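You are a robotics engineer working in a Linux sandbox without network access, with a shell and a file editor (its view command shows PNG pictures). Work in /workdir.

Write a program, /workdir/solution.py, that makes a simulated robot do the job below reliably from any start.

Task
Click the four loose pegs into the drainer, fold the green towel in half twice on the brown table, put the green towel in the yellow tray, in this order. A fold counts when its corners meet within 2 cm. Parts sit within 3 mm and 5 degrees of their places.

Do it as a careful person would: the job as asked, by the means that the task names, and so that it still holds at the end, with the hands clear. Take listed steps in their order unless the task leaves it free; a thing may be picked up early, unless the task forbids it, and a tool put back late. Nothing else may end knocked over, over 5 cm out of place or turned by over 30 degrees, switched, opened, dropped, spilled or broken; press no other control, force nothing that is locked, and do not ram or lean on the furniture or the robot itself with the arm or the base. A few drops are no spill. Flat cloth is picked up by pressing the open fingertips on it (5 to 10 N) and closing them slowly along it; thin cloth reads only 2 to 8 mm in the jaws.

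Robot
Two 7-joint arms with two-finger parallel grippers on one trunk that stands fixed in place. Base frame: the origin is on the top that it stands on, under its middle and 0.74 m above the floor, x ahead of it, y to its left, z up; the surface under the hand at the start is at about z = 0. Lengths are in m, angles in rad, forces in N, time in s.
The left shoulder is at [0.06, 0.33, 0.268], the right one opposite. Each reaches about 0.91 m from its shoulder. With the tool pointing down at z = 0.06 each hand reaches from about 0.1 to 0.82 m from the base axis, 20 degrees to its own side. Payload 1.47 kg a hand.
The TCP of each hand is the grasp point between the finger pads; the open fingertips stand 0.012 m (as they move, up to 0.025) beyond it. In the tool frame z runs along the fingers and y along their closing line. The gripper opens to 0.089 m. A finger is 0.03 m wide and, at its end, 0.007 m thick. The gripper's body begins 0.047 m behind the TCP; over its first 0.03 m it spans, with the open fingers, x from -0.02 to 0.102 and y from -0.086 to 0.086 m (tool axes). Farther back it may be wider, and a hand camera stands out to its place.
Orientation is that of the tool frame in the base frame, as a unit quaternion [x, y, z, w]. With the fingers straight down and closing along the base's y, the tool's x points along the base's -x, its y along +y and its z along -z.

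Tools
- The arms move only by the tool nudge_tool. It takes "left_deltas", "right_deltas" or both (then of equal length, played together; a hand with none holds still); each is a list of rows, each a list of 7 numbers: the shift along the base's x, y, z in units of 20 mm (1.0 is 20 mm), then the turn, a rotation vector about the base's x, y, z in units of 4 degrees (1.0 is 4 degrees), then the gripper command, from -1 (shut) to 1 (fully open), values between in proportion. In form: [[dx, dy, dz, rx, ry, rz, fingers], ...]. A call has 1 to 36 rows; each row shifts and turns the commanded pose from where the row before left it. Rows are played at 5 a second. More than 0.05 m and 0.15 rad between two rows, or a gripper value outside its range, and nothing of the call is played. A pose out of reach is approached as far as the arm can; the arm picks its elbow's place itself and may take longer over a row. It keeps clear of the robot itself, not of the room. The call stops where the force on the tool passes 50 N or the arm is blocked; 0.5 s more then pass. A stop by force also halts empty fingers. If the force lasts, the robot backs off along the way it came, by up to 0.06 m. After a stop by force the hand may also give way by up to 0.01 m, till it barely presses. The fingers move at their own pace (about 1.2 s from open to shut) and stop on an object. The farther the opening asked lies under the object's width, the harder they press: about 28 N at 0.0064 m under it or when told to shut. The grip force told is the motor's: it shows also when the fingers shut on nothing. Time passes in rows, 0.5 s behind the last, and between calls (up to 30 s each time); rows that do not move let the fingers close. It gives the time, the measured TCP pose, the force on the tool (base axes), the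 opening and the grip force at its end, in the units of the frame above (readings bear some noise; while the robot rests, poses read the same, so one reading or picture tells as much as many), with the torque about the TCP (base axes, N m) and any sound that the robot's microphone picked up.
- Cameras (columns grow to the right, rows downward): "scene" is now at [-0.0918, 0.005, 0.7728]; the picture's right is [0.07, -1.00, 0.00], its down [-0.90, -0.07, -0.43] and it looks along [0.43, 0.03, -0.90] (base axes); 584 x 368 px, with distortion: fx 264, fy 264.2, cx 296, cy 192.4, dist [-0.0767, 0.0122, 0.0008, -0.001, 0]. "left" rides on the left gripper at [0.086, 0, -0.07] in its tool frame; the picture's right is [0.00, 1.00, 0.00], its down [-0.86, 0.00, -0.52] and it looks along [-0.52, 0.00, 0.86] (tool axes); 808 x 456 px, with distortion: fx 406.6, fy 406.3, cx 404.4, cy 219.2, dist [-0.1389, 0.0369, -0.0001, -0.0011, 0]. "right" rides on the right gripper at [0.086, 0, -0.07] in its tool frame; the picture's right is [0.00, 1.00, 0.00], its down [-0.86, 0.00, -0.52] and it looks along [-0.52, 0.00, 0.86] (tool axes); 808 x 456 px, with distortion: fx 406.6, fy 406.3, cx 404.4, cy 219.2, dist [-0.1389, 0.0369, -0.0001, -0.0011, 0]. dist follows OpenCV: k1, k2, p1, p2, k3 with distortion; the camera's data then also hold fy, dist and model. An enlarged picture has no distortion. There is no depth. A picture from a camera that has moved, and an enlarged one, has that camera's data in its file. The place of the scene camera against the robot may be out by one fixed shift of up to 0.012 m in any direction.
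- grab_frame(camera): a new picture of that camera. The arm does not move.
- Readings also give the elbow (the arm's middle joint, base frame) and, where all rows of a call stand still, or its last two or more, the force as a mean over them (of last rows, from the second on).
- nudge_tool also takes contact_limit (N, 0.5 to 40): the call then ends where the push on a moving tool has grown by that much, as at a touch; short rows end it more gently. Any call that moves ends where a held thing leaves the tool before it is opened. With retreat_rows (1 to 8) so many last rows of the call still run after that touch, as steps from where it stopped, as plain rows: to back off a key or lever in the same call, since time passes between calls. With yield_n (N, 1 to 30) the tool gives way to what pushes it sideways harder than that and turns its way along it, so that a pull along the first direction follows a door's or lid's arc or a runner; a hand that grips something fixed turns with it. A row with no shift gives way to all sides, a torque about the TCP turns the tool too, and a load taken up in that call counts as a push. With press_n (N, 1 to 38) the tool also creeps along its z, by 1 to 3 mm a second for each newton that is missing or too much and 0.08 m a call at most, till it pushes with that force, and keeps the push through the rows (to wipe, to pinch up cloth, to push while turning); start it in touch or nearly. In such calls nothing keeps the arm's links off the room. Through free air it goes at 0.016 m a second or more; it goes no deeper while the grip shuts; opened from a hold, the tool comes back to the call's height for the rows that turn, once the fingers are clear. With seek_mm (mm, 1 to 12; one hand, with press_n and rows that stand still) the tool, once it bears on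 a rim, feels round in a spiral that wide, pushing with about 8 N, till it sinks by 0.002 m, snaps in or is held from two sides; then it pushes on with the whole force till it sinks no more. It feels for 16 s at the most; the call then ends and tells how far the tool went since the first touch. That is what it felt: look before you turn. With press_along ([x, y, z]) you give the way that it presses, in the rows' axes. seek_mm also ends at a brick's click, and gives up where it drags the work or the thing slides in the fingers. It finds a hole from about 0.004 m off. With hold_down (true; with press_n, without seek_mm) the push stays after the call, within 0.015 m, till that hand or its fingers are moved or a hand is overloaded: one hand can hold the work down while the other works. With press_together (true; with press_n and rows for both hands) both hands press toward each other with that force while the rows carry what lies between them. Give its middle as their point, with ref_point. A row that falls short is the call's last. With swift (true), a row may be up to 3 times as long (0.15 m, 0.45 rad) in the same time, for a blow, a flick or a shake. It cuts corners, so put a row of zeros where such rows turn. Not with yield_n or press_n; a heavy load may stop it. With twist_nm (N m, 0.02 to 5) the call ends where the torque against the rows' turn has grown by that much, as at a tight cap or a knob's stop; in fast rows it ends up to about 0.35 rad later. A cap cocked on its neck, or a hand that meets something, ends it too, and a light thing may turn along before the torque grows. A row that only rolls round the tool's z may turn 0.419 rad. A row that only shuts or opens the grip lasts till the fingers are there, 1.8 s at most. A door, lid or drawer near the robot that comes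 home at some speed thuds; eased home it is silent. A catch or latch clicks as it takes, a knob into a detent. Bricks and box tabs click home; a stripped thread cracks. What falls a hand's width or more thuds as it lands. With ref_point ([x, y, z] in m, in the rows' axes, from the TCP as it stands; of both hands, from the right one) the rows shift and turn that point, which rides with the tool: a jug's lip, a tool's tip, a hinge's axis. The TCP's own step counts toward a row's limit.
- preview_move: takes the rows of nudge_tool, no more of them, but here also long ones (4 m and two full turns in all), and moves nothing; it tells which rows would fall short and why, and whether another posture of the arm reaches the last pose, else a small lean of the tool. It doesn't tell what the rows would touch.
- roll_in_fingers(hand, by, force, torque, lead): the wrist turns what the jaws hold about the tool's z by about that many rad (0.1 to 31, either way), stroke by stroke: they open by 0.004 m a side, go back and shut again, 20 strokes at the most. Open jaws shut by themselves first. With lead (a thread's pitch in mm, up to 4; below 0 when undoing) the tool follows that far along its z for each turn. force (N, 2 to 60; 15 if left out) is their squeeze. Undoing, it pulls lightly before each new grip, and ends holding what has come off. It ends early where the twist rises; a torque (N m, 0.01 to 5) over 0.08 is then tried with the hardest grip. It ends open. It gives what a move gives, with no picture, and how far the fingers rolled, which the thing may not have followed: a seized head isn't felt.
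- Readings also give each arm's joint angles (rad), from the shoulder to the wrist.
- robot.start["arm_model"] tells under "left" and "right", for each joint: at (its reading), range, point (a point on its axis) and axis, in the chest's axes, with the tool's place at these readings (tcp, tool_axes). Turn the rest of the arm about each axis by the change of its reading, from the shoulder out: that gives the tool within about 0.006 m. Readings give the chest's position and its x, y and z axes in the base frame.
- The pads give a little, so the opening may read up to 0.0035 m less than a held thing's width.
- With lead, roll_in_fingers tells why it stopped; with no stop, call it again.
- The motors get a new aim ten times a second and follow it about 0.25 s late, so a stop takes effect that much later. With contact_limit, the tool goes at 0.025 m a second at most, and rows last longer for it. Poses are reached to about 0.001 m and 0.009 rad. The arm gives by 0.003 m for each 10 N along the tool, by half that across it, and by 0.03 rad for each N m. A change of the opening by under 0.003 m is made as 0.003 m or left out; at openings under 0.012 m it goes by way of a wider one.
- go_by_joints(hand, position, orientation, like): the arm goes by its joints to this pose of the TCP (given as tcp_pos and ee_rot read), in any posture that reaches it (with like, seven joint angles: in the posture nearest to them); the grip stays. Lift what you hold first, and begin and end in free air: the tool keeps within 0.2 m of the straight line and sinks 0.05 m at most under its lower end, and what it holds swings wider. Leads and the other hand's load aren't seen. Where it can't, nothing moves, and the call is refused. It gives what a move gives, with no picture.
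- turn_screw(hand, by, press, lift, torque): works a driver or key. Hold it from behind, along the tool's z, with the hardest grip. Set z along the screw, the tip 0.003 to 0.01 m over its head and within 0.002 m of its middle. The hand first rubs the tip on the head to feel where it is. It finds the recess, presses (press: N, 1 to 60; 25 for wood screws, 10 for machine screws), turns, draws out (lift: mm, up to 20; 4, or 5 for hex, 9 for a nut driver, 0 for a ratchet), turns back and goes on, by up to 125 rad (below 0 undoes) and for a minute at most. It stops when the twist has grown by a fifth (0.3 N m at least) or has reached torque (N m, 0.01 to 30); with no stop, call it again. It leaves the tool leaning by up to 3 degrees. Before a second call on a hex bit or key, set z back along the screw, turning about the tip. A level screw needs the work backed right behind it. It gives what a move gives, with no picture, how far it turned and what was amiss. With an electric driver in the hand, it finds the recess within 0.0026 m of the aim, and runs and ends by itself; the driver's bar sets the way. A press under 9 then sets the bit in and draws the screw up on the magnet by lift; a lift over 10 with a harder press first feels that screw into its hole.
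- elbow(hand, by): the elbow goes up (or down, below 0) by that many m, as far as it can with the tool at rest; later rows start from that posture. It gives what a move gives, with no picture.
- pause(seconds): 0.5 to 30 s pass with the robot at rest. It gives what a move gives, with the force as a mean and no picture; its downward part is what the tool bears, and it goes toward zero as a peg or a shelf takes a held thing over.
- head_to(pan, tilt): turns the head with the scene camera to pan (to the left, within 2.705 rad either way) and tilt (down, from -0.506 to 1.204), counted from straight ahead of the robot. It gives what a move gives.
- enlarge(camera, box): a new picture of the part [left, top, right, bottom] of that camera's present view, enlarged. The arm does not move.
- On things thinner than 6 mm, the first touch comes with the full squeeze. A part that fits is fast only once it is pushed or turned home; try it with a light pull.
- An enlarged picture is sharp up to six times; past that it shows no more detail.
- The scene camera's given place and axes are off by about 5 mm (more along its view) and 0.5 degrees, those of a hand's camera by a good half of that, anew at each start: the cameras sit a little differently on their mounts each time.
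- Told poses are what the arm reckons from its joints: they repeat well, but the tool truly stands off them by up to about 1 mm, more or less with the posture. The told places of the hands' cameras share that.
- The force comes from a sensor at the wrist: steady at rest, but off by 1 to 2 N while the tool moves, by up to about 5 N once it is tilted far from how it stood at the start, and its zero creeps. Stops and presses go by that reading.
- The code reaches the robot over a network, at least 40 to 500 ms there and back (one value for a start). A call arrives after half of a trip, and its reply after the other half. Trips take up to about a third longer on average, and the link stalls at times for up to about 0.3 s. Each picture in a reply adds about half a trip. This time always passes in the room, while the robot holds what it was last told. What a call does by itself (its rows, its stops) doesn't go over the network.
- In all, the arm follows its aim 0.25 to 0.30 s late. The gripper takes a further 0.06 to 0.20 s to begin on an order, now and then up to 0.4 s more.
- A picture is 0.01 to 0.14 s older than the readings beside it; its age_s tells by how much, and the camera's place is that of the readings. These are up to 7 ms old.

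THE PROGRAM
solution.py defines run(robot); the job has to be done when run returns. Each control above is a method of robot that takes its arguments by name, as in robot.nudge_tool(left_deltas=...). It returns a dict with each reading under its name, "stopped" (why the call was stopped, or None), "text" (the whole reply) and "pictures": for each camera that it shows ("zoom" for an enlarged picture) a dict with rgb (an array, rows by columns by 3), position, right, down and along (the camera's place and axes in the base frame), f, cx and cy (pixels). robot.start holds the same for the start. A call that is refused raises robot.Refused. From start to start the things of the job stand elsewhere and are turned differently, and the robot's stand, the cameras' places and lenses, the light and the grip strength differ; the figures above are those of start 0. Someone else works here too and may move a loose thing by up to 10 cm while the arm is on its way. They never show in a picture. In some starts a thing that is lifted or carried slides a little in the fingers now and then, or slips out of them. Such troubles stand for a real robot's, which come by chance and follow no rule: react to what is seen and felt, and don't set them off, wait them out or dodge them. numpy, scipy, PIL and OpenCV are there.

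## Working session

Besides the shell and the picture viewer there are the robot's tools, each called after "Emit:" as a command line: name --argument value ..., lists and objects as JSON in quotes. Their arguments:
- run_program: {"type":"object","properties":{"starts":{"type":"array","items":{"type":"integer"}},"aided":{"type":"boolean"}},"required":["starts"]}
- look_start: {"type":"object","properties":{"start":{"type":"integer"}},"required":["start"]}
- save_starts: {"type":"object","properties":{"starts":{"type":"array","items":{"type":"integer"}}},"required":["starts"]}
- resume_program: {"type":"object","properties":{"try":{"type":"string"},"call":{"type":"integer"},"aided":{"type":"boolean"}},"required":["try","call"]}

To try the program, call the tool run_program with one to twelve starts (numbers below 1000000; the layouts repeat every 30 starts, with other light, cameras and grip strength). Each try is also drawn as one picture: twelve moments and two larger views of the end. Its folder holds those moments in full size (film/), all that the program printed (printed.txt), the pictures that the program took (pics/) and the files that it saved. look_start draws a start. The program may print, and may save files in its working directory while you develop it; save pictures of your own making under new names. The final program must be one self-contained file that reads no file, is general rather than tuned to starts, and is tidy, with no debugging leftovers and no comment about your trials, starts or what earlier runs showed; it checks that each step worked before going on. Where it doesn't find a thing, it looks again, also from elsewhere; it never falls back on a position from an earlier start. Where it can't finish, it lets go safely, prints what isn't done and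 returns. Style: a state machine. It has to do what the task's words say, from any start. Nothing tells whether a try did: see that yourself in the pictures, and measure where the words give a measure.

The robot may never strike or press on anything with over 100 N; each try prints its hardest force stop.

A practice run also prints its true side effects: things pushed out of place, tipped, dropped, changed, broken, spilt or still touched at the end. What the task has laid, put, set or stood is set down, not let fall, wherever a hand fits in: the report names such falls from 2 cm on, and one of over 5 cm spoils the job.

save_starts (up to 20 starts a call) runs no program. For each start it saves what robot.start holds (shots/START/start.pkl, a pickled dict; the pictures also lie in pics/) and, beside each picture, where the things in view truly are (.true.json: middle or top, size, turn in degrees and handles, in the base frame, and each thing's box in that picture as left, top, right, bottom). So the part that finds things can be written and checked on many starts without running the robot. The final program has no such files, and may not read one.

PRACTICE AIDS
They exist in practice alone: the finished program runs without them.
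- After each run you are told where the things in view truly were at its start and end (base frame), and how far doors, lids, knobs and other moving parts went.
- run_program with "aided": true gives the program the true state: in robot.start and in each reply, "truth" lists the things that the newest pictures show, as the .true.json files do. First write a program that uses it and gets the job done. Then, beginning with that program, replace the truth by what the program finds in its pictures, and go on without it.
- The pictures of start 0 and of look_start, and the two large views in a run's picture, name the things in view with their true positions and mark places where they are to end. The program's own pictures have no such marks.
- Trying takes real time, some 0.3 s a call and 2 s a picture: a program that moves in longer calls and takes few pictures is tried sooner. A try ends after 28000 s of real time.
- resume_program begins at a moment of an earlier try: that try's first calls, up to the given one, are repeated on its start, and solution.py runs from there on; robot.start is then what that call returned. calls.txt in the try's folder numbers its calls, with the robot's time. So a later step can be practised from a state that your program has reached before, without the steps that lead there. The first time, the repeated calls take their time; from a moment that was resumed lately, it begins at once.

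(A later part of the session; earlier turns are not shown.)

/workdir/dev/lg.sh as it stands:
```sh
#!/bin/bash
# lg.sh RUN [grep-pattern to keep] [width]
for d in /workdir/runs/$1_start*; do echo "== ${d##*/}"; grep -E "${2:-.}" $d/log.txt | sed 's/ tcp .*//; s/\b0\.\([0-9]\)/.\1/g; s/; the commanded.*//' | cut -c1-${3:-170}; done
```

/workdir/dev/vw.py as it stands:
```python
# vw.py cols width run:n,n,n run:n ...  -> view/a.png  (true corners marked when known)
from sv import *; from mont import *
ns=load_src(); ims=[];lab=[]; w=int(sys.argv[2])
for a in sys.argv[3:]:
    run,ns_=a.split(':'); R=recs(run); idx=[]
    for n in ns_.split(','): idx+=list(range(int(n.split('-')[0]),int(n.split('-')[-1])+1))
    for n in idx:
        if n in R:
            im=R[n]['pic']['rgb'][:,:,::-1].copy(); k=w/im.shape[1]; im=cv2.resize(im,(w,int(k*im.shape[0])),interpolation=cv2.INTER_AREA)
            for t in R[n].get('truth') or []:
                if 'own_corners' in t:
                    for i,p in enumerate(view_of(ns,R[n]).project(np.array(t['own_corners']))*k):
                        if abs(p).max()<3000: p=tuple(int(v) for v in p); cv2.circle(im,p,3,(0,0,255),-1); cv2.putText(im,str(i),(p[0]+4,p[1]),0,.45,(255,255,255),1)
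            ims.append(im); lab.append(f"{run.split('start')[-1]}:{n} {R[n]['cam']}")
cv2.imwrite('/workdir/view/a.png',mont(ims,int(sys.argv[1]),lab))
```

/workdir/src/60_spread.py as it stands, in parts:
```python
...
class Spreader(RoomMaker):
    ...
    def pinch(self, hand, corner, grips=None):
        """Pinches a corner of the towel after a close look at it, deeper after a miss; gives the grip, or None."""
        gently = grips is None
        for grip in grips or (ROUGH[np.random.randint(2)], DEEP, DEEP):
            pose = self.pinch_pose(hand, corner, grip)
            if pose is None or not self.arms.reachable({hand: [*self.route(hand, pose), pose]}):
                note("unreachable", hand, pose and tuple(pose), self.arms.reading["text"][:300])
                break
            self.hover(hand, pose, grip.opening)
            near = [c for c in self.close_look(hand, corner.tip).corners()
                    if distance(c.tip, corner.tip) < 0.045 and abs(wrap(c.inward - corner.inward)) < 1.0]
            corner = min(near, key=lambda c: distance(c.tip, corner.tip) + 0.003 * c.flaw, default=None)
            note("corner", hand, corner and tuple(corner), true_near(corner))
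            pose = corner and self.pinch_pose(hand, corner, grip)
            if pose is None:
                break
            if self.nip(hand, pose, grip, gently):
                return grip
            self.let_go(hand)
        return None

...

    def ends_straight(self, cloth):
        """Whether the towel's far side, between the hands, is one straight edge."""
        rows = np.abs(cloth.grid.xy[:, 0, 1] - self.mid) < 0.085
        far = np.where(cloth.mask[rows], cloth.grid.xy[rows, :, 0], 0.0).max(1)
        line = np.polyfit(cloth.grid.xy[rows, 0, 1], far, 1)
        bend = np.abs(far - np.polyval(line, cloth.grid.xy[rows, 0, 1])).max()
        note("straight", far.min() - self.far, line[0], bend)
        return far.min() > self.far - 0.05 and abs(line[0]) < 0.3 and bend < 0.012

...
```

Emit:
run_program --starts '[120,121,125,128,129,132,134,135,137,145,146,147]' --aided true

```text
start 120: the program ran to its end; ended at 603 s after 342 calls; force stops 0; side effects: none; picture: runs/029_start120/film.png
truly, at the start (base frame, m): drainer peg middle [0.432, -0.254, 0.061], turned 55.0 degrees; drainer peg middle [0.391, -0.226, 0.061], turned 55.0 degrees; drainer peg middle [0.461, -0.213, 0.061], turned 55.0 degrees; drainer peg middle [0.42, -0.185, 0.061], turned 55.0 degrees; green towel middle [0.278, -0.026, 0.02], its own corners [[0.373, -0.005, 0.001], [0.283, 0.02, 0.001], [0.146, -0.044, 0.001], [0.229, -0.017, 0.025]], 19% lying open; brown table top [0.165, 0.03, 0.0], turned -90.0 degrees; yellow tray top [0.305, 0.338, 0.004], turned -108.0 degrees; peg block middle [0.426, -0.22, 0.01], turned 55.0 degrees; glassware drainer middle [0.225, -0.255, 0.064], turned 90.0 degrees; yellow tray middle [0.305, 0.338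, 0.011], turned 72.0 degrees
truly, at the end (base frame, m): drainer peg middle [0.225, -0.283, 0.073], turned 61.0 degrees; drainer peg middle [0.281, -0.223, 0.073], turned 85.0 degrees; drainer peg middle [0.224, -0.225, 0.073], turned 73.0 degrees; drainer peg middle [0.28, -0.283, 0.073], turned 46.0 degrees; green towel middle [0.318, 0.313, 0.014], its own corners [[0.252, 0.408, 0.016], [0.267, 0.388, 0.023], [0.219, 0.246, 0.013], [0.257, 0.38, 0.007]], 30% lying open; brown table top [0.165, 0.03, 0.0], turned -90.0 degrees; yellow tray top [0.304, 0.337, 0.004], turned -107.0 degrees; yellow tray middle [0.304, 0.337, 0.011], turned 73.0 degrees; peg block middle [0.426, -0.22, 0.01], turned 55.0 degrees; glassware drainer middle [0.225, -0.254, 0.064], turned 91.0 degrees

start 121: the program ran to its end; ended at 212 s after 157 calls; force stops 0; side effects: pressed on window wall with the arm or base; picture: runs/029_start121/film.png
truly, at the start (base frame, m): drainer peg middle [0.461, -0.168, 0.061], turned 85.0 degrees; drainer peg middle [0.411, -0.164, 0.061], turned 85.0 degrees; drainer peg middle [0.465, -0.118, 0.061], turned 85.0 degrees; drainer peg middle [0.415, -0.114, 0.061], turned 85.0 degrees; green towel middle [0.237, 0.003, 0.02], its own corners [[0.327, 0.04, 0.001], [0.231, 0.059, 0.001], [0.118, -0.018, 0.001], [0.187, 0.055, 0.01]], 20% lying open; brown table top [0.165, 0.03, 0.0], turned -90.0 degrees; yellow tray top [0.319, 0.352, 0.004], turned -87.0 degrees; peg block middle [0.438, -0.141, 0.01], turned 85.0 degrees; glassware drainer middle [0.225, -0.255, 0.064], turned 90.0 degrees; yellow tray middle [0.319, 0.352, 0.011], turned 93.0 degrees
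truly, at the end (base frame, m): drainer peg middle [0.225, -0.284, 0.073], turned 79.0 degrees; drainer peg middle [0.281, -0.284, 0.073], turned 72.0 degrees; drainer peg middle [0.225, -0.226, 0.073], turned 90.0 degrees; drainer peg middle [0.28, -0.226, 0.073], turned 72.0 degrees; green towel middle [0.278, 0.139, 0.004], its own corners [[0.411, -0.037, 0.001], [0.183, -0.046, 0.002], [0.22, 0.316, 0.001], [0.375, 0.335, 0.001]], 73% lying open; brown table top [0.165, 0.03, 0.0], turned -90.0 degrees; yellow tray middle [0.319, 0.473, 0.011], turned 93.0 degrees; glassware drainer middle [0.225, -0.255, 0.064], turned 90.0 degrees; peg block middle [0.438, -0.141, 0.01], turned 85.0 degrees

start 125: the program ran to its end; ended at 621 s after 321 calls; force stops 0; side effects: none; picture: runs/029_start125/film.png
truly, at the start (base frame, m): drainer peg middle [0.024, 0.204, 0.061], turned -99.0 degrees; drainer peg middle [0.073, 0.196, 0.061], turned -99.0 degrees; drainer peg middle [0.015, 0.155, 0.061], turned -99.0 degrees; drainer peg middle [0.065, 0.147, 0.061], turned -99.0 degrees; green towel middle [0.206, 0.015, 0.023], its own corners [[0.101, 0.026, 0.001], [0.182, -0.026, 0.001], [0.337, 0.004, 0.001], [0.233, -0.034, 0.02]], 20% lying open; brown table top [0.285, 0.02, 0.0], turned 90.0 degrees; yellow tray top [0.292, -0.316, 0.004], turned 80.0 degrees; glassware drainer middle [0.225, 0.305, 0.064], turned -90.0 degrees
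truly, at the end (base frame, m): drainer peg middle [0.024, 0.204, 0.061], turned -99.0 degrees; drainer peg middle [0.073, 0.196, 0.061], turned -99.0 degrees; drainer peg middle [0.015, 0.155, 0.061], turned -99.0 degrees; drainer peg middle [0.065, 0.147, 0.061], turned -99.0 degrees; green towel middle [0.267, -0.315, 0.009], its own corners [[0.176, -0.343, 0.039], [0.185, -0.338, 0.032], [0.171, -0.337, 0.012], [0.178, -0.316, 0.019]], 27% lying open; brown table top [0.285, 0.02, 0.0], turned 90.0 degrees; yellow tray top [0.292, -0.317, 0.004], turned 80.0 degrees; yellow tray middle [0.292, -0.317, 0.011], turned -100.0 degrees; glassware drainer middle [0.225, 0.305, 0.064], turned -90.0 degrees

start 128: the program ran to its end; ended at 536 s after 320 calls; force stops 1, the hardest at 50 N; side effects: tea towel is still touched; picture: runs/029_start128/film.png
truly, at the start (base frame, m): drainer peg middle [0.408, -0.569, 0.061], turned 83.0 degrees; drainer peg middle [0.358, -0.562, 0.061], turned 83.0 degrees; drainer peg middle [0.414, -0.519, 0.061], turned 83.0 degrees; drainer peg middle [0.365, -0.513, 0.061], turned 83.0 degrees; green towel middle [0.254, -0.255, 0.021], its own corners [[0.357, -0.202, 0.001], [0.262, -0.198, 0.001], [0.147, -0.242, 0.001], [0.205, -0.242, 0.038]], 19% lying open; brown table top [0.115, -0.27, 0.0], turned -90.0 degrees; yellow tray top [0.248, 0.058, 0.004], turned -93.0 degrees; glassware drainer middle [0.175, -0.555, 0.064], turned 90.0 degrees; yellow tray middle [0.248, 0.058, 0.011], turned 87.0 degrees; peg block middle [0.386, -0.541, 0.01], turned 83.0 degrees
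truly, at the end (base frame, m): drainer peg middle [0.175, -0.526, 0.073], turned 57.0 degrees; drainer peg middle [0.231, -0.584, 0.073], turned 65.0 degrees; drainer peg middle [0.231, -0.526, 0.073], turned 57.0 degrees; drainer peg middle [0.175, -0.584, 0.073], turned 46.0 degrees; green towel middle [0.374, -0.228, 0.068], its own corners [[0.288, -0.294, 0.048], [0.37, -0.117, 0.009], [0.422, -0.163, 0.005], [0.332, -0.305, 0.06]], 19% lying open; brown table top [0.115, -0.27, 0.0], turned -90.0 degrees; yellow tray top [0.337, 0.3, 0.004], turned -93.0 degrees; peg block middle [0.386, -0.541, 0.01], turned 83.0 degrees; glassware drainer middle [0.175, -0.555, 0.064], turned 90.0 degrees; yellow tray middle [0.337, 0.3, 0.011], turned 87.0 degrees

start 129: the program ran to its end; ended at 497 s after 252 calls; force stops 0; side effects: none; picture: runs/029_start129/film.png
truly, at the start (base frame, m): drainer peg middle [0.398, -0.199, 0.061], turned 61.0 degrees; drainer peg middle [0.355, -0.174, 0.061], turned 61.0 degrees; drainer peg middle [0.423, -0.155, 0.061], turned 61.0 degrees; drainer peg middle [0.379, -0.131, 0.061], turned 61.0 degrees; green towel middle [0.188, -0.006, 0.022], its own corners [[0.287, -0.016, 0.001], [0.203, 0.04, 0.001], [0.068, 0.027, 0.001], [0.153, 0.049, 0.001]], 19% lying open; brown table top [0.165, 0.03, 0.0], turned -90.0 degrees; yellow tray top [0.316, 0.312, 0.004], turned -69.0 degrees; peg block middle [0.389, -0.165, 0.01], turned 61.0 degrees; glassware drainer middle [0.225, -0.255, 0.064], turned 90.0 degrees; yellow tray middle [0.316, 0.312, 0.011], turned 111.0 degrees
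truly, at the end (base frame, m): drainer peg middle [0.225, -0.226, 0.073], turned 76.0 degrees; drainer peg middle [0.281, -0.284, 0.073], turned 45.0 degrees; drainer peg middle [0.281, -0.226, 0.073], turned 61.0 degrees; drainer peg middle [0.225, -0.284, 0.073], turned 44.0 degrees; green towel middle [0.296, 0.121, 0.003], its own corners [[0.25, 0.305, 0.003], [0.408, 0.279, 0.02], [0.418, -0.07, 0.001], [0.19, -0.006, 0.022]], 80% lying open; brown table top [0.165, 0.03, 0.0], turned -90.0 degrees; yellow tray top [0.315, 0.496, 0.004], turned -69.0 degrees; glassware drainer middle [0.225, -0.255, 0.064], turned 90.0 degrees; peg block middle [0.389, -0.165, 0.01], turned 61.0 degrees; yellow tray middle [0.315, 0.496, 0.011], turned 111.0 degrees

start 132: the program ran to its end; ended at 218 s after 153 calls; force stops 0; side effects: tea towel is still touched; picture: runs/029_start132/film.png
truly, at the start (base frame, m): drainer peg middle [0.465, -0.405, 0.061], turned 110.0 degrees; drainer peg middle [0.418, -0.422, 0.061], turned 110.0 degrees; drainer peg middle [0.448, -0.358, 0.061], turned 110.0 degrees; drainer peg middle [0.401, -0.375, 0.061], turned 110.0 degrees; green towel middle [0.289, -0.156, 0.021], its own corners [[0.39, -0.126, 0.001], [0.291, -0.111, 0.001], [0.165, -0.193, 0.001], [0.258, -0.128, 0.041]], 21% lying open; brown table top [0.165, -0.17, 0.0], turned -90.0 degrees; yellow tray top [0.246, 0.11, 0.004], turned -57.0 degrees; glassware drainer middle [0.225, -0.455, 0.064], turned 90.0 degrees; peg block middle [0.433, -0.39, 0.01], turned 110.0 degrees; yellow tray middle [0.246, 0.11, 0.011], turned 123.0 degrees
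truly, at the end (base frame, m): drainer peg middle [0.225, -0.426, 0.073], turned 90.0 degrees; drainer peg middle [0.281, -0.426, 0.073], turned 103.0 degrees; drainer peg middle [0.281, -0.484, 0.073], turned 78.0 degrees; drainer peg middle [0.225, -0.484, 0.073], turned 74.0 degrees; green towel middle [0.359, -0.262, 0.08], its own corners [[0.428, -0.284, 0.03], [0.354, -0.222, 0.001], [0.324, -0.179, 0.001], [0.392, -0.24, 0.113]], 15% lying open; brown table top [0.165, -0.17, 0.0], turned -90.0 degrees; yellow tray top [0.338, 0.35, 0.004], turned -57.0 degrees; peg block middle [0.433, -0.39, 0.01], turned 110.0 degrees; yellow tray middle [0.338, 0.35, 0.011], turned 123.0 degrees; glassware drainer middle [0.225, -0.455, 0.064], turned 90.0 degrees

start 134: the program ran to its end; ended at 139 s after 106 calls; force stops 0; side effects: drainer peg is still touched; picture: runs/029_start134/film.png
truly, at the start (base frame, m): drainer peg middle [0.387, -0.091, 0.061], turned 64.0 degrees; drainer peg middle [0.342, -0.069, 0.061], turned 64.0 degrees; drainer peg middle [0.409, -0.046, 0.061], turned 64.0 degrees; drainer peg middle [0.364, -0.024, 0.061], turned 64.0 degrees; green towel middle [0.267, 0.146, 0.023], its own corners [[0.362, 0.146, 0.001], [0.285, 0.2, 0.001], [0.154, 0.177, 0.001], [0.224, 0.198, 0.013]], 20% lying open; brown table top [0.115, 0.18, 0.0], turned -90.0 degrees; peg block middle [0.376, -0.058, 0.01], turned 64.0 degrees; glassware drainer middle [0.175, -0.105, 0.064], turned 90.0 degrees; yellow tray middle [0.236, 0.528, 0.011], turned 99.0 degrees
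truly, at the end (base frame, m): drainer peg middle [0.175, -0.134, 0.073], turned 64.0 degrees; drainer peg middle [0.231, -0.134, 0.073], turned 68.0 degrees; drainer peg middle [0.234, -0.074, 0.077], turned 73.0 degrees; drainer peg middle [0.175, -0.076, 0.073], turned 82.0 degrees; green towel middle [0.267, 0.146, 0.023], its own corners [[0.362, 0.146, 0.001], [0.285, 0.2, 0.001], [0.154, 0.177, 0.001], [0.224, 0.198, 0.013]], 20% lying open; brown table top [0.115, 0.18, 0.0], turned -90.0 degrees; yellow tray top [0.236, 0.528, 0.004], turned -81.0 degrees; glassware drainer middle [0.175, -0.105, 0.064], turned 90.0 degrees; peg block middle [0.376, -0.058, 0.01], turned 65.0 degrees

start 135: the program ran to its end; ended at 454 s after 254 calls; force stops 0; side effects: none; picture: runs/029_start135/film.png
truly, at the start (base frame, m): drainer peg middle [0.03, 0.146, 0.061], turned -92.0 degrees; drainer peg middle [0.08, 0.145, 0.061], turned -92.0 degrees; drainer peg middle [0.028, 0.096, 0.061], turned -92.0 degrees; drainer peg middle [0.078, 0.095, 0.061], turned -92.0 degrees; green towel middle [0.236, -0.116, 0.022], its own corners [[0.126, -0.159, 0.001], [0.215, -0.166, 0.001], [0.358, -0.126, 0.001], [0.258, -0.147, 0.037]], 19% lying open; brown table top [0.285, -0.18, 0.0], turned 90.0 degrees; yellow tray top [0.291, -0.439, 0.004], turned 105.0 degrees; yellow tray middle [0.291, -0.439, 0.011], turned -75.0 degrees; glassware drainer middle [0.225, 0.105, 0.064], turned -90.0 degrees
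truly, at the end (base frame, m): drainer peg middle [0.03, 0.146, 0.061], turned -92.0 degrees; drainer peg middle [0.08, 0.145, 0.061], turned -92.0 degrees; drainer peg middle [0.028, 0.096, 0.061], turned -92.0 degrees; drainer peg middle [0.078, 0.095, 0.061], turned -92.0 degrees; green towel middle [0.293, -0.424, 0.011], its own corners [[0.216, -0.493, 0.005], [0.22, -0.489, 0.007], [0.207, -0.48, 0.017], [0.22, -0.49, 0.027]], 26% lying open; brown table top [0.285, -0.18, 0.0], turned 90.0 degrees; yellow tray top [0.292, -0.44, 0.004], turned 104.0 degrees; yellow tray middle [0.292, -0.44, 0.011], turned -76.0 degrees; glassware drainer middle [0.225, 0.105, 0.064], turned -90.0 degrees; peg block middle [0.054, 0.12, 0.01], turned -92.0 degrees

start 137: the program ran to its end; ended at 519 s after 298 calls; force stops 0; side effects: none; picture: runs/029_start137/film.png
truly, at the start (base frame, m): drainer peg middle [0.395, -0.541, 0.061], turned 95.0 degrees; drainer peg middle [0.345, -0.545, 0.061], turned 95.0 degrees; drainer peg middle [0.391, -0.491, 0.061], turned 95.0 degrees; drainer peg middle [0.341, -0.495, 0.061], turned 95.0 degrees; green towel middle [0.266, -0.268, 0.018], its own corners [[0.37, -0.22, 0.001], [0.274, -0.216, 0.001], [0.161, -0.239, 0.001], [0.22, -0.265, 0.029]], 20% lying open; brown table top [0.115, -0.22, 0.0], turned -90.0 degrees; yellow tray top [0.23, 0.111, 0.004], turned -58.0 degrees; glassware drainer middle [0.175, -0.505, 0.064], turned 90.0 degrees; peg block middle [0.368, -0.518, 0.01], turned 95.0 degrees; yellow tray middle [0.23, 0.111, 0.011], turned 122.0 degrees
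truly, at the end (base frame, m): drainer peg middle [0.23, -0.476, 0.073], turned 89.0 degrees; drainer peg middle [0.175, -0.476, 0.073], turned 81.0 degrees; drainer peg middle [0.175, -0.534, 0.073], turned 61.0 degrees; drainer peg middle [0.231, -0.534, 0.073], turned 77.0 degrees; green towel middle [0.292, -0.092, 0.002], its own corners [[0.159, -0.282, 0.005], [0.405, -0.234, 0.001], [0.425, 0.101, 0.001], [0.159, 0.067, 0.008]], 96% lying open; brown table top [0.115, -0.22, 0.0], turned -90.0 degrees; yellow tray top [0.319, 0.262, 0.004], turned -59.0 degrees; peg block middle [0.368, -0.518, 0.01], turned 95.0 degrees; yellow tray middle [0.319, 0.262, 0.011], turned 121.0 degrees; glassware drainer middle [0.175, -0.505, 0.064], turned 90.0 degrees

start 145: the program ran to its end; ended at 496 s after 282 calls; force stops 0; side effects: none; picture: runs/029_start145/film.png
truly, at the start (base frame, m): drainer peg middle [0.409, -0.459, 0.061], turned 93.0 degrees; drainer peg middle [0.359, -0.461, 0.061], turned 93.0 degrees; drainer peg middle [0.407, -0.409, 0.061], turned 93.0 degrees; drainer peg middle [0.357, -0.411, 0.061], turned 93.0 degrees; green towel middle [0.281, -0.208, 0.022], its own corners [[0.377, -0.173, 0.001], [0.276, -0.16, 0.001], [0.162, -0.212, 0.001], [0.24, -0.176, 0.03]], 17% lying open; brown table top [0.165, -0.17, 0.0], turned -90.0 degrees; yellow tray top [0.226, 0.142, 0.004], turned -94.0 degrees; peg block middle [0.383, -0.435, 0.01], turned 93.0 degrees; glassware drainer middle [0.225, -0.455, 0.064], turned 90.0 degrees; yellow tray middle [0.226, 0.142, 0.011], turned 86.0 degrees
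truly, at the end (base frame, m): drainer peg middle [0.225, -0.484, 0.073], turned 59.0 degrees; drainer peg middle [0.281, -0.426, 0.073], turned 92.0 degrees; drainer peg middle [0.281, -0.484, 0.073], turned 71.0 degrees; drainer peg middle [0.224, -0.426, 0.073], turned 77.0 degrees; green towel middle [0.35, 0.357, 0.02], its own corners [[0.442, 0.36, 0.033], [0.256, 0.317, 0.034], [0.246, 0.321, 0.05], [0.275, 0.356, 0.041]], 22% lying open; brown table top [0.165, -0.17, 0.0], turned -90.0 degrees; yellow tray top [0.333, 0.338, 0.004], turned -94.0 degrees; yellow tray middle [0.333, 0.338, 0.011], turned 86.0 degrees; peg block middle [0.383, -0.434, 0.01], turned 93.0 degrees; glassware drainer middle [0.225, -0.455, 0.064], turned 90.0 degrees

start 146: the program ran to its end; ended at 433 s after 207 calls; force stops 0; side effects: tea towel is still touched; picture: runs/029_start146/film.png
truly, at the start (base frame, m): drainer peg middle [0.016, 0.191, 0.061], turned -101.0 degrees; drainer peg middle [0.065, 0.181, 0.061], turned -101.0 degrees; drainer peg middle [0.006, 0.141, 0.061], turned -101.0 degrees; drainer peg middle [0.055, 0.132, 0.061], turned -101.0 degrees; green towel middle [0.171, -0.011, 0.019], its own corners [[0.068, -0.027, 0.001], [0.154, -0.065, 0.001], [0.292, -0.036, 0.001], [0.202, -0.048, 0.033]], 20% lying open; brown table top [0.285, -0.08, 0.0], turned 90.0 degrees; yellow tray top [0.279, -0.387, 0.004], turned 67.0 degrees; glassware drainer middle [0.225, 0.205, 0.064], turned -90.0 degrees; yellow tray middle [0.279, -0.387, 0.011], turned -113.0 degrees
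truly, at the end (base frame, m): drainer peg middle [0.016, 0.191, 0.061], turned -101.0 degrees; drainer peg middle [0.065, 0.181, 0.061], turned -101.0 degrees; drainer peg middle [0.006, 0.141, 0.061], turned -101.0 degrees; drainer peg middle [0.055, 0.132, 0.061], turned -101.0 degrees; green towel middle [0.403, -0.199, 0.051], its own corners [[0.27, -0.34, 0.001], [0.388, -0.321, 0.19], [0.436, -0.148, 0.001], [0.396, 0.001, 0.017]], 47% lying open; brown table top [0.285, -0.08, 0.0], turned 90.0 degrees; yellow tray top [0.295, -0.462, 0.004], turned 67.0 degrees; yellow tray middle [0.295, -0.462, 0.011], turned -113.0 degrees; glassware drainer middle [0.225, 0.205, 0.064], turned -90.0 degrees

start 147: the program ran to its end; ended at 334 s after 202 calls; force stops 0; side effects: tea towel is still touched; picture: runs/029_start147/film.png
truly, at the start (base frame, m): drainer peg middle [0.398, -0.001, 0.061], turned 101.0 degrees; drainer peg middle [0.349, -0.011, 0.061], turned 101.0 degrees; drainer peg middle [0.389, 0.048, 0.061], turned 101.0 degrees; drainer peg middle [0.34, 0.038, 0.061], turned 101.0 degrees; green towel middle [0.197, 0.201, 0.022], its own corners [[0.297, 0.248, 0.001], [0.202, 0.26, 0.001], [0.084, 0.207, 0.002], [0.156, 0.214, 0.037]], 20% lying open; brown table top [0.115, 0.18, 0.0], turned -90.0 degrees; peg block middle [0.369, 0.019, 0.01], turned 101.0 degrees; glassware drainer middle [0.175, -0.105, 0.064], turned 90.0 degrees; yellow tray middle [0.144, 0.555, 0.011], turned 94.0 degrees
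truly, at the end (base frame, m): drainer peg middle [0.175, -0.134, 0.073], turned 66.0 degrees; drainer peg middle [0.175, -0.076, 0.073], turned 125.0 degrees; drainer peg middle [0.231, -0.134, 0.073], turned 66.0 degrees; drainer peg middle [0.231, -0.076, 0.073], turned 80.0 degrees; green towel middle [0.371, 0.502, 0.077], its own corners [[0.397, 0.349, 0.002], [0.36, 0.507, 0.001], [0.34, 0.479, 0.123], [0.325, 0.538, 0.073]], 23% lying open; brown table top [0.115, 0.18, 0.0], turned -90.0 degrees; yellow tray middle [0.147, 0.628, 0.011], turned 95.0 degrees; glassware drainer middle [0.175, -0.105, 0.064], turned 90.0 degrees; peg block middle [0.369, 0.018, 0.01], turned 101.0 degrees
```

```bash
cd /workdir; dev/lg.sh 029 'SETBACK|stretch|straight|stopped|Traceback|Error|state (take_edge|fold_once|fold_twice|carry)' 112 | sed 's/^c[0-9]* //; s/^t\([0-9]*\) v\([0-9]*\)/\1 v\2/' | awk '/^==/{printf "\n%s\n",$0; next} {printf "%s | ", $0}' | sed 's/SETBACK/!!/g; s/stretch/S/g; s/straight/str/g; s/state //g'
```

```text
== 029_start120
214 v29 S .3478 (.0032 .0099) | 220 v30 str -.112 -.4538 .04729 | 240 v31 S .2341 (.0023 .0099) | 246 v32 str -.109 -.1096 .1543 | 268 v33 S .362 (.0023 .0028) | 275 v34 str -.106 -.4032 .03981 | 303 v35 S .2147 (.0021 .0028) | 309 v36 str -.1105 .6614 .05144 | 314 v37 !! the towel's free corner could not be pinched | 348 v40 S .419 (.0021 .0021) | 354 v41 str -.112 .5551 .009798 | 371 v42 S .3126 (.0028 .0021) | 378 v43 str .0095 .0141 .001592 | 383 v43 take_edge 724 | 385 v43 stopped stopped in row 6 (left hand): the arm was blocked (upper arm on something outside) | 385 v43 !! stopped in row 6 (left hand): the arm was blocked (upper arm on something outside) | 436 v48 S .4247 (.0021 .0021) | 442 v49 str -.1135 -.3542 .01381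 | 460 v50 S .3153 (.0021 .0023) | 468 v51 str .0245 .02993 .002608 | 472 v51 take_edge 904 | 501 v54 fold_once 945 | 519 v57 fold_twice 990 | 548 v61 carry 1047 | 602 v68 stopped stopped in row 3 (left hand): the arm was blocked | 602 v68 !! stopped in row 3 (left hand): the arm was blocked | 
== 029_start121
186 v29 S .3536 (.0023 .002) | 191 v30 str -.0385 -.04483 .001356 | 198 v30 take_edge 330 | 201 v30 stopped stopped in row 5 (left hand): the arm was blocked (upper arm on something outside) | 201 v30 !! stopped in row 5 (left hand): the arm was blocked (upper arm on something outside) | 204 v31 stopped stopped in row 2 (left hand): the arm was blocked (upper arm on something outside) | 204 v31 !! stopped in row 2 (left hand): the arm was blocked (upper arm on something outside) | 206 v32 stopped stopped in row 3 (left hand): the arm was blocked (upper arm on something outside) | 206 v32 !! stopped in row 3 (left hand): the arm was blocked (upper arm on something outside) | 209 v33 stopped stopped in row 2 (left hand): the arm was blocked (upper arm on something outside) | 209 v33 !! stopped in row 2 (left hand): the arm was blocked (upper arm on something outside) | 212 v34 stopped stopped in row 3 (left hand): the arm was blocked (upper arm on something outside) | 212 v34 !! stopped in row 3 (left hand): the arm was blocked (upper arm on something outside) | 
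== 029_start125
84 v11 S .3319 (.0032 .002) | 91 v12 str -.0475 -.3462 .003558 | 112 v13 S .187 (.002 .002) | 118 v14 str -.44 1 .3745 | 138 v15 S .3389 (.002 .0024) | 145 v16 str -.1225 .09006 .02136 | 163 v17 S .3075 (.002 .0024) | 170 v18 str -.1135 .05026 .0226 | 199 v19 S .428 (.002 .002) | 206 v20 str -.0865 .01897 .03078 | 224 v21 S .3397 (.002 .0015) | 230 v22 str .047 -.01135 .0008222 | 235 v22 take_edge 545 | 263 v25 fold_once 603 | 278 v27 !! a corner of the towel's lower half does not lie free | 330 v32 S .4302 (.0024 .002) | 338 v33 str -.088 -.359 .02852 | 356 v34 S .3402 (.0024 .002) | 362 v35 str .047 -.01374 .001308 | 366 v35 take_edge 858 | 395 v38 fold_once 902 | 404 v38 !! the towel slipped out | 442 v41 S .4046 (.0024 .0027) | 450 v42 str -.124 -.3014 .009284 | 469 v43 S .3324 (.0024 .002) | 474 v44 str .0335 -.0456 .002416 | 479 v44 take_edge 1104 | 508 v47 fold_once 1159 | 525 v50 fold_twice 1211 | 557 v54 carry 1266 | 
== 029_start128
203 v30 S .4089 (.002 .0029) | 209 v31 str -.1135 -.4719 .01367 | 227 v32 S .3361 (.002 .002) | 234 v33 str .032 -.02893 .0019 | 239 v33 take_edge 415 | 242 v33 stopped stopped in row 6 (left hand): the arm was blocked (forearm on something outside) | 242 v33 !! stopped in row 6 (left hand): the arm was blocked (forearm on something outside) | 287 v38 S .4257 (.002 .002) | 294 v39 str -.1045 .6002 .02631 | 313 v40 S .3182 (.0023 .002) | 320 v41 str .038 .003152 .002023 | 325 v41 take_edge 587 | 353 v44 fold_once 633 | 366 v45 !! a corner of the towel's lower half does not lie free | 416 v50 S .3536 (.002 .0023) | 422 v51 str -.1135 .401 .02222 | 439 v52 S .2954 (.0023 .0023) | 445 v53 str -.076 .4021 .02536 | 463 v54 stopped stopped in row 8 (right hand): the force on the tool passed its limit at 50 N (the reading |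 463 v54 !! stopped in row 8 (right hand): the force on the tool passed its limit at 50 N (the reading | 500 v59 !! the towel's tail could not be pinched | 
== 029_start129
248 v29 S .3786 (.0036 .0128) | 255 v30 str -.1105 .1403 .009665 | 278 v31 S .3339 (.0027 .012) | 285 v32 str -.0835 .3222 .03814 | 292 v33 !! the towel's free corner could not be pinched | 334 v36 S .3905 (.0027 .0023) | 341 v37 str -.13 -.5084 .01007 | 364 v38 S .307 (.0027 .0023) | 371 v39 str -.007 .001464 .001063 | 377 v39 take_edge 693 | 380 v39 stopped stopped in row 6 (left hand): the arm was blocked (upper arm on something outside) | 380 v39 !! stopped in row 6 (left hand): the arm was blocked (upper arm on something outside) | 442 v44 S .4171 (.0023 .0021) | 449 v45 str -.1195 -.5001 .01021 | 472 v46 S .3078 (.0023 .0027) | 479 v47 str -.016 -.002587 .002833 | 485 v47 take_edge 926 | 488 v47 stopped stopped in row 5 (left hand): the arm was blocked (upper arm on something outside) | 488 v47 !! stopped in row 5 (left hand): the arm was blocked (upper arm on something outside) | 492 v48 stopped stopped in row 2 (left hand): the arm was blocked (upper arm on something outside) | 492 v48 !! stopped in row 2 (left hand): the arm was blocked (upper arm on something outside) | 496 v49 stopped stopped in row 3 (left hand): the arm was blocked (upper arm on something outside) | 496 v49 !! stopped in row 3 (left hand): the arm was blocked (upper arm on something outside) | 
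== 029_start132
174 v28 !! the towel's tail could not be pinched | 185 v30 !! the towel's tail could not be pinched | 196 v32 !! the towel's tail could not be pinched | 207 v34 !! the towel's tail could not be pinched | 218 v36 !! the towel's tail could not be pinched | 
== 029_start134
139 v23 !! the peg did not click | 
== 029_start135
77 v11 S .3457 (.0024 .0019) | 83 v12 str -.0865 .2124 .001779 | 100 v13 S .3584 (.0024 .0019) | 106 v14 str -.1195 .3395 .02358 | 124 v15 S .3586 (.0101 .0019) | 129 v16 str -.106 .1408 .01319 | 146 v17 S .3259 (.0029 .0019) | 151 v18 str -.115 -.0439 .03101 | 155 v19 !! the towel's free corner could not be pinched | 217 v24 S .3267 (.0029 .0029) | 223 v25 str -.124 .104 .01593 | 227 v26 !! the towel's free corner could not be pinched | 292 v31 S .3971 (.0019 .0031) | 297 v32 str -.082 .6175 .02026 | 314 v33 S .3215 (.0024 .0029) | 320 v34 str -.016 .1551 .001712 | 324 v34 take_edge 816 | 351 v37 fold_once 858 | 370 v40 fold_twice 905 | 398 v44 carry 955 | 
== 029_start137
205 v29 S .3473 (.0021 .0038) | 211 v30 str -.0985 .09024 .0338 | 218 v31 !! the towel's free corner could not be pinched | 296 v37 S .3969 (.0063 .0024) | 297 v37 !! the towel slipped out | 331 v40 S .3735 (.0024 .0024) | 337 v41 str -.0895 -.159 .02518 | 356 v42 S .292 (.0024 .0024) | 362 v43 str -.052 .08726 .04403 | 367 v44 !! the towel's free corner could not be pinched | 400 v47 S .3714 (.0028 .0024) | 406 v48 str -.121 .6799 .009643 | 432 v49 S .1802 (.0028 .0021) | 439 v50 str -.136 -.9784 .05009 | 441 v50 !! the towel's free corner could not be pinched | 476 v53 S .4289 (.0021 .0021) | 485 v54 str -.0895 .5313 .02002 | 503 v55 S .2985 (.0024 .0021) | 509 v56 str .0305 -.05034 .001801 | 514 v56 take_edge 1092 | 518 v57 !! the towel's far edge does not lie free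 | 
== 029_start145
211 v29 S .3358 (.005 .0026) | 217 v30 str -.1165 -.1482 .003731 | 217 v30 !! no corner of the towel lies free | 274 v35 S .2627 (.0036 .0026) | 280 v36 str -.139 -.24 .009752 | 280 v36 !! no corner of the towel lies free | 333 v41 S .3674 (.0023 .0023) | 339 v42 str -.109 .1206 .02063 | 359 v43 S .3221 (.0023 .0023) | 365 v44 str .014 .04881 .001552 | 370 v44 take_edge 732 | 399 v47 fold_once 780 | 419 v50 fold_twice 821 | 450 v54 carry 868 | 495 v59 stopped stopped in row 5 (left hand): the arm was blocked (forearm on something outside) | 495 v59 !! stopped in row 5 (left hand): the arm was blocked (forearm on something outside) | 
== 029_start146
87 v11 S .3752 (.0025 .0029) | 93 v12 str -.106 .4008 .04614 | 113 v13 S .3002 (.0025 .0029) | 119 v14 str -.0535 .1069 .02448 | 128 v15 !! the towel's free corner could not be pinched | 205 v20 S .3548 (.0036 .0029) | 212 v21 str -.0985 .08456 .01932 | 217 v22 !! the towel's free corner could not be pinched | 287 v27 S .3161 (.0043 .004) | 293 v28 str -.0775 .08219 .003317 | 312 v29 S .3247 (.004 .0022) | 319 v30 str -.0715 -.5363 .01358 | 324 v31 !! the towel's free corner could not be pinched | 367 v34 S .4122 (.0029 .0022) | 376 v35 str -.073 .03373 .02223 | 398 v36 S .3231 (.0029 .0025) | 406 v37 str -.094 -.045 .01437 | 410 v38 !! the towel's free corner could not be pinched | 432 v41 !! the towel's tail could not be pinched | 
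== 029_start147
211 v29 S .3801 (.0037 .0015) | 219 v30 str -.112 .05069 .02374 | 239 v31 S .3307 (.003 .0015) | 245 v32 str -.133 .4561 .008831 | 254 v33 !! the towel's free corner could not be pinched | 298 v37 !! the towel's tail could not be pinched | 310 v39 !! the towel's tail could not be pinched | 322 v41 !! the towel's tail could not be pinched | 333 v43 !! the towel's tail could not be pinched | 
```

```bash
cd /workdir; for s in 121 120 128 145; do echo "== $s"; grep -E "plan|elbow|posture|laid|stopped" runs/029_start$s/log.txt | grep -v SETBACK | sed 's/\b0\.\([0-9]\)/.\1/g; s/; the commanded.*//; s/stopped stopped//' | cut -c1-140 | head -14; done
```

```text
== 121
c104 t122 v23 plan .44 .14 tray [.318,.353] -> [.318,.473]
c142 t196 v30 laid ([.2276,.3105,.0431] [.2153,-.0318,.042])
c144 t201 v30  in row 5 (left hand): the arm was blocked (upper arm on something outside)
c147 t204 v31  in row 2 (left hand): the arm was blocked (upper arm on something outside)
c150 t206 v32  in row 3 (left hand): the arm was blocked (upper arm on something outside)
c153 t209 v33  in row 2 (left hand): the arm was blocked (upper arm on something outside)
c156 t212 v34  in row 3 (left hand): the arm was blocked (upper arm on something outside)
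== 120
c105 t149 v23 plan .44 .07 tray [.305,.338] -> [.305,.443]
c182 t301 v35 elbow left -.1049 [-.0349,.261,.5422] [-.012,.3341,.5569] [.3797,.165,.33]
c225 t381 v43 laid ([.2224,.2156,.0424] [.2148,-.0822,.0412])
c227 t385 v43  in row 6 (left hand): the arm was blocked (upper arm on something outside)
c271 t470 v51 laid ([.223,.2171,.0414] [.215,-.083,.0413])
c341 t602 v68  in row 3 (left hand): the arm was blocked
== 128
c104 t131 v23 plan .4176 -.04 tray [.247,.059] -> [.337,.299]
c160 t237 v33 laid ([.1949,.1191,.0419] [.2006,-.1948,.0421])
c162 t242 v33  in row 6 (left hand): the arm was blocked (forearm on something outside)
c206 t322 v41 laid ([.1945,.1112,.0421] [.1987,-.187,.0419])
c229 t364 v44 elbow left -.08192 [-.0551,.3489,.5419] [-.039,.3619,.5469] [.2138,.1191,.1003]
c285 t463 v54  in row 8 (right hand): the force on the tool passed its limit at 50 N (the readings are from after the stop)
== 145
c104 t136 v23 plan .44 2.776e-16 tray [.229,.142] -> [.334,.337]
c144 t219 v31 elbow left -.08388 [-.071,.3269,.5351] [-.062,.3399,.539] [.2701,.1633,.1108]
c177 t282 v37 elbow left -.08223 [-.0478,.3201,.5449] [-.0341,.335,.5502] [.2695,.1266,.1093]
c221 t367 v44 laid ([.2184,.152,.0416] [.2182,-.152,.0414])
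c281 t495 v59  in row 5 (left hand): the arm was blocked (forearm on something outside)
```

```bash
cd /workdir; python - <<'E'
import cv2,numpy as np,glob
ims=[]
for s in (121,129,145):
    fs=sorted(glob.glob(f'runs/029_start{s}/film/*')); 
    if s==121: print([f.split('/')[-1] for f in fs])
    im=cv2.imread(f'runs/029_start{s}/film.png'); ims.append(cv2.resize(im[600:,:640],(520,325)))
cv2.imwrite('view/a.png',np.hstack(ims))
E
```

```text
['00_0s.png', '01_18s.png', '02_35s.png', '03_53s.png', '04_72s.png', '05_91s.png', '06_110s.png', '07_134s.png', '08_160s.png', '09_196s.png', '10_206s.png', '11_212s.png']
```

View /workdir/view/a.png

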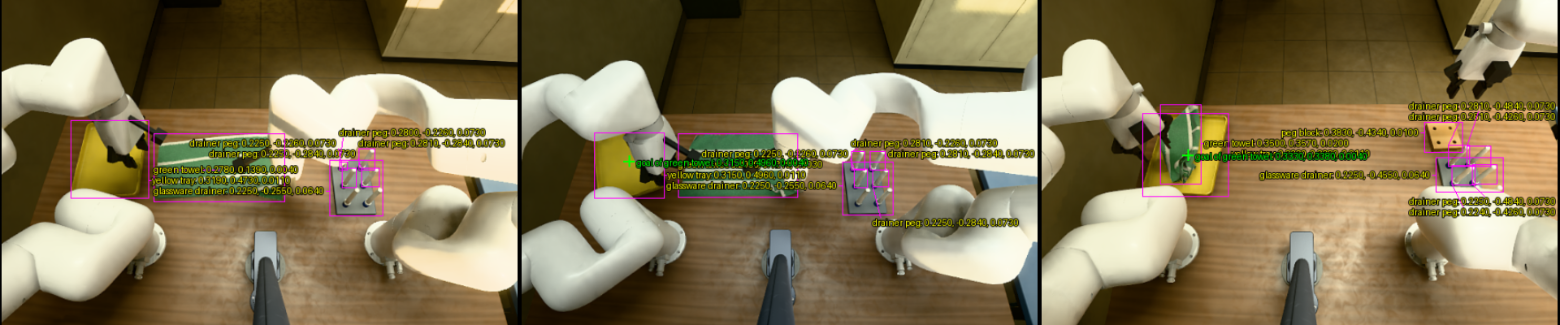

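```bash
cd /workdir
for s in 120 129 132 135 137 146 147 128; do echo "== $s"; grep -B2 -E "could not be pinched" runs/029_start$s/log.txt | grep -vE "^--|TRUTH|SETBACK|straight|state" | sed 's/\b0\.\([0-9]\)/.\1/g; s/^c[0-9]* t[0-9]* //' | cut -c1-150 | head -7; done
python - <<'E'
import re,glob,collections
C=collections.defaultdict(list)
for f in glob.glob('/workdir/runs/029_*/log.txt'):
    st=''
    for l in open(f):
        if ' state ' in l: st=l.split()[4]
        m=re.search(r'pinched \w+ \((\S+) .* w (\S+)',l)
        if m: C[st,m[1]].append(round(float(m[2])*1e4))
for k in sorted(C): print(k,sorted(C[k]))
E
```

```text
== 120
v37 corner right None 
== 129
v33 corner right None 
== 132
== 135
v19 corner right None 
v26 corner right None 
== 137
v31 corner right ([.3556,-.051] -2.675 .8145) true#3 1mm z0.001
v44 corner left None 
left_grasp_force: .1
left_joint angles: [.595, -.014, .499, 2.429, .01, 0.
== 146
v15 corner right None 
v22 corner right None 
v31 corner left None 
v38 corner left None 
v41 corner left None 
== 147
v33 corner left None 
== 128
v59 corner left ([.3346,-.1005] -.9058 3.492) true#1 17mm z0.010
('carry', '0.052') [32, 43, 43, 48]
('fold_twice', '0.045') [28, 53, 103, 116]
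('open_up', '0.04') [20, 20, 20, 20, 20, 20, 20, 21, 21, 22, 23, 23, 23, 24, 24, 24, 24, 25, 25, 28, 31, 101]
('open_up', '0.045') [20, 23, 23, 23, 24, 27, 27, 28, 30]
('take_corner', '0.04') [20, 21, 23, 23, 24, 29, 29, 31, 32, 36, 40, 41]
('take_corner', '0.045') [19, 23, 23, 24, 29, 29, 31, 32, 38, 50, 59, 67, 83]
('take_edge', '0.036') [15, 15, 17, 19, 19, 20, 20, 20, 20, 21, 24, 24, 24, 28]
('take_tail', '0.04') [15, 19, 20, 20, 20, 20, 21, 23, 24, 24, 25, 26, 28, 29, 43, 99, 128]
('take_tail', '0.045') [20, 20, 21, 21, 21, 21, 23, 26, 27, 29, 29, 36, 80]
```

```bash
cd /workdir; cat > dev/flow.py <<'E'
# flow.py RUN : compact story of the spreading in each try
import re,glob,sys
for f in sorted(glob.glob(f'/workdir/runs/{sys.argv[1]}_*/log.txt')):
    st='';out=[]
    for l in open(f):
        p=l.split()
        if len(p)<4: continue
        if p[3]=='state':
            st=p[4]
            if st in('fold_once','fold_twice','carry','tidy_up','lay_out'): out.append(f'[{st} {p[1]}]')
        elif p[3]=='corner':
            m=re.search(r'\] \S+ (\S+)\) true#(\d) (\d+)mm z(\S+)',l)
            out.append(f"{st.split('_')[1][:2].upper()}{p[4][0]}{p[2]}:"+(f"#{m[2]}/{m[3]}mm/f{float(m[1]):.0f}" if m else 'None' if 'None' in l else '?'))
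        elif p[3]=='pinched': out[-1:]=[(out[-1] if out else '')+f"/w{float(p[-1])*1e4:.0f}"]
        elif p[3]=='stretch': out.append(f'S{float(p[4])*100:.0f}')
        elif p[3]=='unreachable': out.append('unreach')
        elif p[3]=='SETBACK': out.append('!!'+' '.join(p[4:]).replace('the ','').replace("towel's ",'')[:28]+f'({p[2]})')
    print(f.split('start')[1][:-8],' '.join(out))
E
python dev/flow.py 029
```

```text
120 COlv27:#2/2mm/f1/w32 TArv29:#0/4mm/f8/w99 S35 UPlv31:#1/1mm/f1/w23 S23 UPrv33:#3/3mm/f2/w28 S36 UPlv35:#2/4mm/f1/w21 S21 UPrv37:None !!free corner could not be pin(v37) TArv40:#0/1mm/f1/w21 S42 UPlv42:#3/6mm/f4/w28 S31 !!stopped in row 6 (left hand)(v43) COlv46:#2/1mm/f1/w21 TArv48:#0/2mm/f1/w21 S42 UPrv50:#1/19mm/f8/w23 S32 EDlv53:#3/5mm/f3/w28 EDrv54:#0/5mm/f2/w21 [fold_once t501] [fold_twice t519]/w28 [carry t548]/w32 [tidy_up t586] !!stopped in row 3 (left hand)(v68)
121 COlv27:#2/49mm/f4/w23 TArv29:#1/3mm/f2/w20 S35 !!stopped in row 5 (left hand)(v30) !!stopped in row 2 (left hand)(v31) !!stopped in row 3 (left hand)(v32) !!stopped in row 2 (left hand)(v33) !!stopped in row 3 (left hand)(v34)
125 COlv9:#3/43mm/f8/w36 TArv11:#0/10mm/f4/w20 S33 UPlv13:#1/4mm/f2/w20 S19 UPrv15:#3/96mm/f5/w24 S34 UPlv17:#0/2mm/f1/w20 S31 UPrv19:#2/3mm/f1/w20 S43 UPrv21:#3/3mm/f2/w20 S34 EDlv24:#1/9mm/f4/w24 EDrv25:#2/2mm/f1/w15 [fold_once t263] !!a corner of lower half does (v27) COlv30:#0/1mm/f1/w24 TArv32:#2/2mm/f6/w20 S43 UPrv34:#3/1mm/f2/w20 S34 EDlv37:#1/8mm/f4/w24 EDrv38:#2/4mm/f1/w15 [fold_once t395] !!towel slipped out(v38) TArv41:#3/3mm/f2/w27 S40 UPrv43:#2/6mm/f8/w20 S33 EDlv46:#0/1mm/f1/w20 EDrv47:#3/24mm/f8/w24 [fold_once t508] [fold_twice t525]/w53 [carry t557]/w48 [tidy_up t600]
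128 COrv27:#3/110mm/f5 COrv28:#0/3mm/f8/w29 TAlv30:#2/1mm/f1/w20 S41 UPrv32:#1/3mm/f2/w20 S34 !!stopped in row 6 (left hand)(v33) COrv36:#0/1mm/f2/w20 TAlv38:#2/2mm/f2/w20 S43 UPlv40:#3/1mm/f1/w23 S32 EDlv43:#2/0mm/f1/w20 EDrv44:#1/2mm/f1/w20 [fold_once t353] !!a corner of lower half does (v45) COrv48:#2/80mm/f1/w23 TAlv50:#0/6mm/f2/w20 S35 UPlv52:#1/13mm/f5/w23 S30 UPrv54:#0/4mm/f1/w20 !!stopped in row 8 (right hand(v54) COrv57:#2/98mm/f2/w29 TAlv59:#1/17mm/f3 !!tail could not be pinched(v59) TAlv62:#1/14mm/f7/w29
129 COlv27:#0/29mm/f5/w67 TArv29:#2/46mm/f8/w128 S38 UPlv31:#1/4mm/f2/w27 S33 UPrv33:None !!free corner could not be pin(v33) TArv36:#3/3mm/f1/w23 S39 UPrv38:#2/3mm/f1/w23 S31 !!stopped in row 6 (left hand)(v39) COlv42:#0/2mm/f2/w23 TArv44:#2/2mm/f1/w21 S42 UPrv46:#3/12mm/f4/w27 S31 !!stopped in row 5 (left hand)(v47) !!stopped in row 2 (left hand)(v48) !!stopped in row 3 (left hand)(v49)
132 COrv27:#0/108mm/f8/w32 !!tail could not be pinched(v28) !!tail could not be pinched(v30) !!tail could not be pinched(v32) !!tail could not be pinched(v34) !!tail could not be pinched(v36)
134 !!peg did not click(v23)
135 COrv9:#2/4mm/f1/w19 TAlv11:#1/36mm/f5/w24 S35 UPlv13:#1/4mm/f2/w24 S36 UPlv15:#0/28mm/f8/w101 S36 UPlv17:#1/28mm/f4/w31 S33 UPrv19:None !!free corner could not be pin(v19) [lay_out t163] COrv22:#2/88mm/f2/w31 TAlv24:#0/7mm/f8/w29 S33 UPrv26:None !!free corner could not be pin(v26) [lay_out t235] COrv29:#0/30mm/f5/w31 TAlv31:#2/2mm/f5/w19 S40 UPlv33:#3/2mm/f1/w24 S32 EDlv36:#2/3mm/f2/w19 EDrv37:#1/4mm/f2/w19 [fold_once t351] [fold_twice t370]/w103 [carry t398]/w43 [tidy_up t435]
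137 COrv27:#0/43mm/f8/w38 TAlv29:#2/4mm/f1/w21 S35 UPrv31:#3/1mm/f1 !!free corner could not be pin(v31) [lay_out t226] COrv34:None COrv35:#2/35mm/f5/w24 TAlv37:#0/12mm/f8/w80 S40 !!towel slipped out(v37) TAlv40:#0/8mm/f8/w24 S37 UPrv42:#3/2mm/f2/w24 S29 UPlv44:None !!free corner could not be pin(v44) TAlv47:#1/34mm/f5/w28 S37 UPrv49:#0/6mm/f1/w21 S18 unreach !!free corner could not be pin(v50) TAlv53:#2/2mm/f1/w21 S43 UPlv55:#3/33mm/f8/w24 S30 !!far edge does not lie free(v57)
145 COlv27:#0/44mm/f8/w50 TArv29:#2/3mm/f4/w26 S34 !!no corner of towel lies free(v30) COlv33:#1/38mm/f3/w83 TArv35:#2/46mm/f1/w26 S26 !!no corner of towel lies free(v36) COlv39:#2/51mm/f1/w23 TArv41:#0/2mm/f5/w23 S37 UPlv43:#3/3mm/f2/w23 S32 EDlv46:#2/2mm/f1/w17 EDrv47:#1/4mm/f1/w20 [fold_once t399] [fold_twice t419]/w116 [carry t450]/w43 !!stopped in row 5 (left hand)(v59)
146 COrv9:#2/2mm/f3/w29 TAlv11:#0/3mm/f1/w25 S38 UPlv13:#1/9mm/f2/w25 S30 UPrv15:None !!free corner could not be pin(v15) [lay_out t138] COrv18:#3/0mm/f2/w29 TAlv20:#1/28mm/f3/w36 S35 UPrv22:None !!free corner could not be pin(v22) [lay_out t226] COrv25:#0/2mm/f2/w40 TAlv27:#3/4mm/f5/w43 S32 UPrv29:#0/3mm/f1/w22 S32 UPlv31:None !!free corner could not be pin(v31) TAlv34:#2/4mm/f4/w29 S41 UPrv36:#1/6mm/f2/w25 S32 UPlv38:None !!free corner could not be pin(v38) TAlv41:None !!tail could not be pinched(v41)
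147 COlv27:#0/43mm/f8/w59 TArv29:#2/3mm/f1/w15 S38 UPlv31:#1/3mm/f2/w30 S33 UPlv33:None !!free corner could not be pin(v33) [lay_out t262] COlv36:#3/88mm/f2/w41 !!tail could not be pinched(v37) !!tail could not be pinched(v39) !!tail could not be pinched(v41) !!tail could not be pinched(v43)
```

```bash
cd /workdir/dev; python vw.py 4 400 029_start132:26-28 029_start146:8-14,17,19,21,24 029_start135:21,28 029_start147:35-37 029_start137:33
```

```text
(no output)
```

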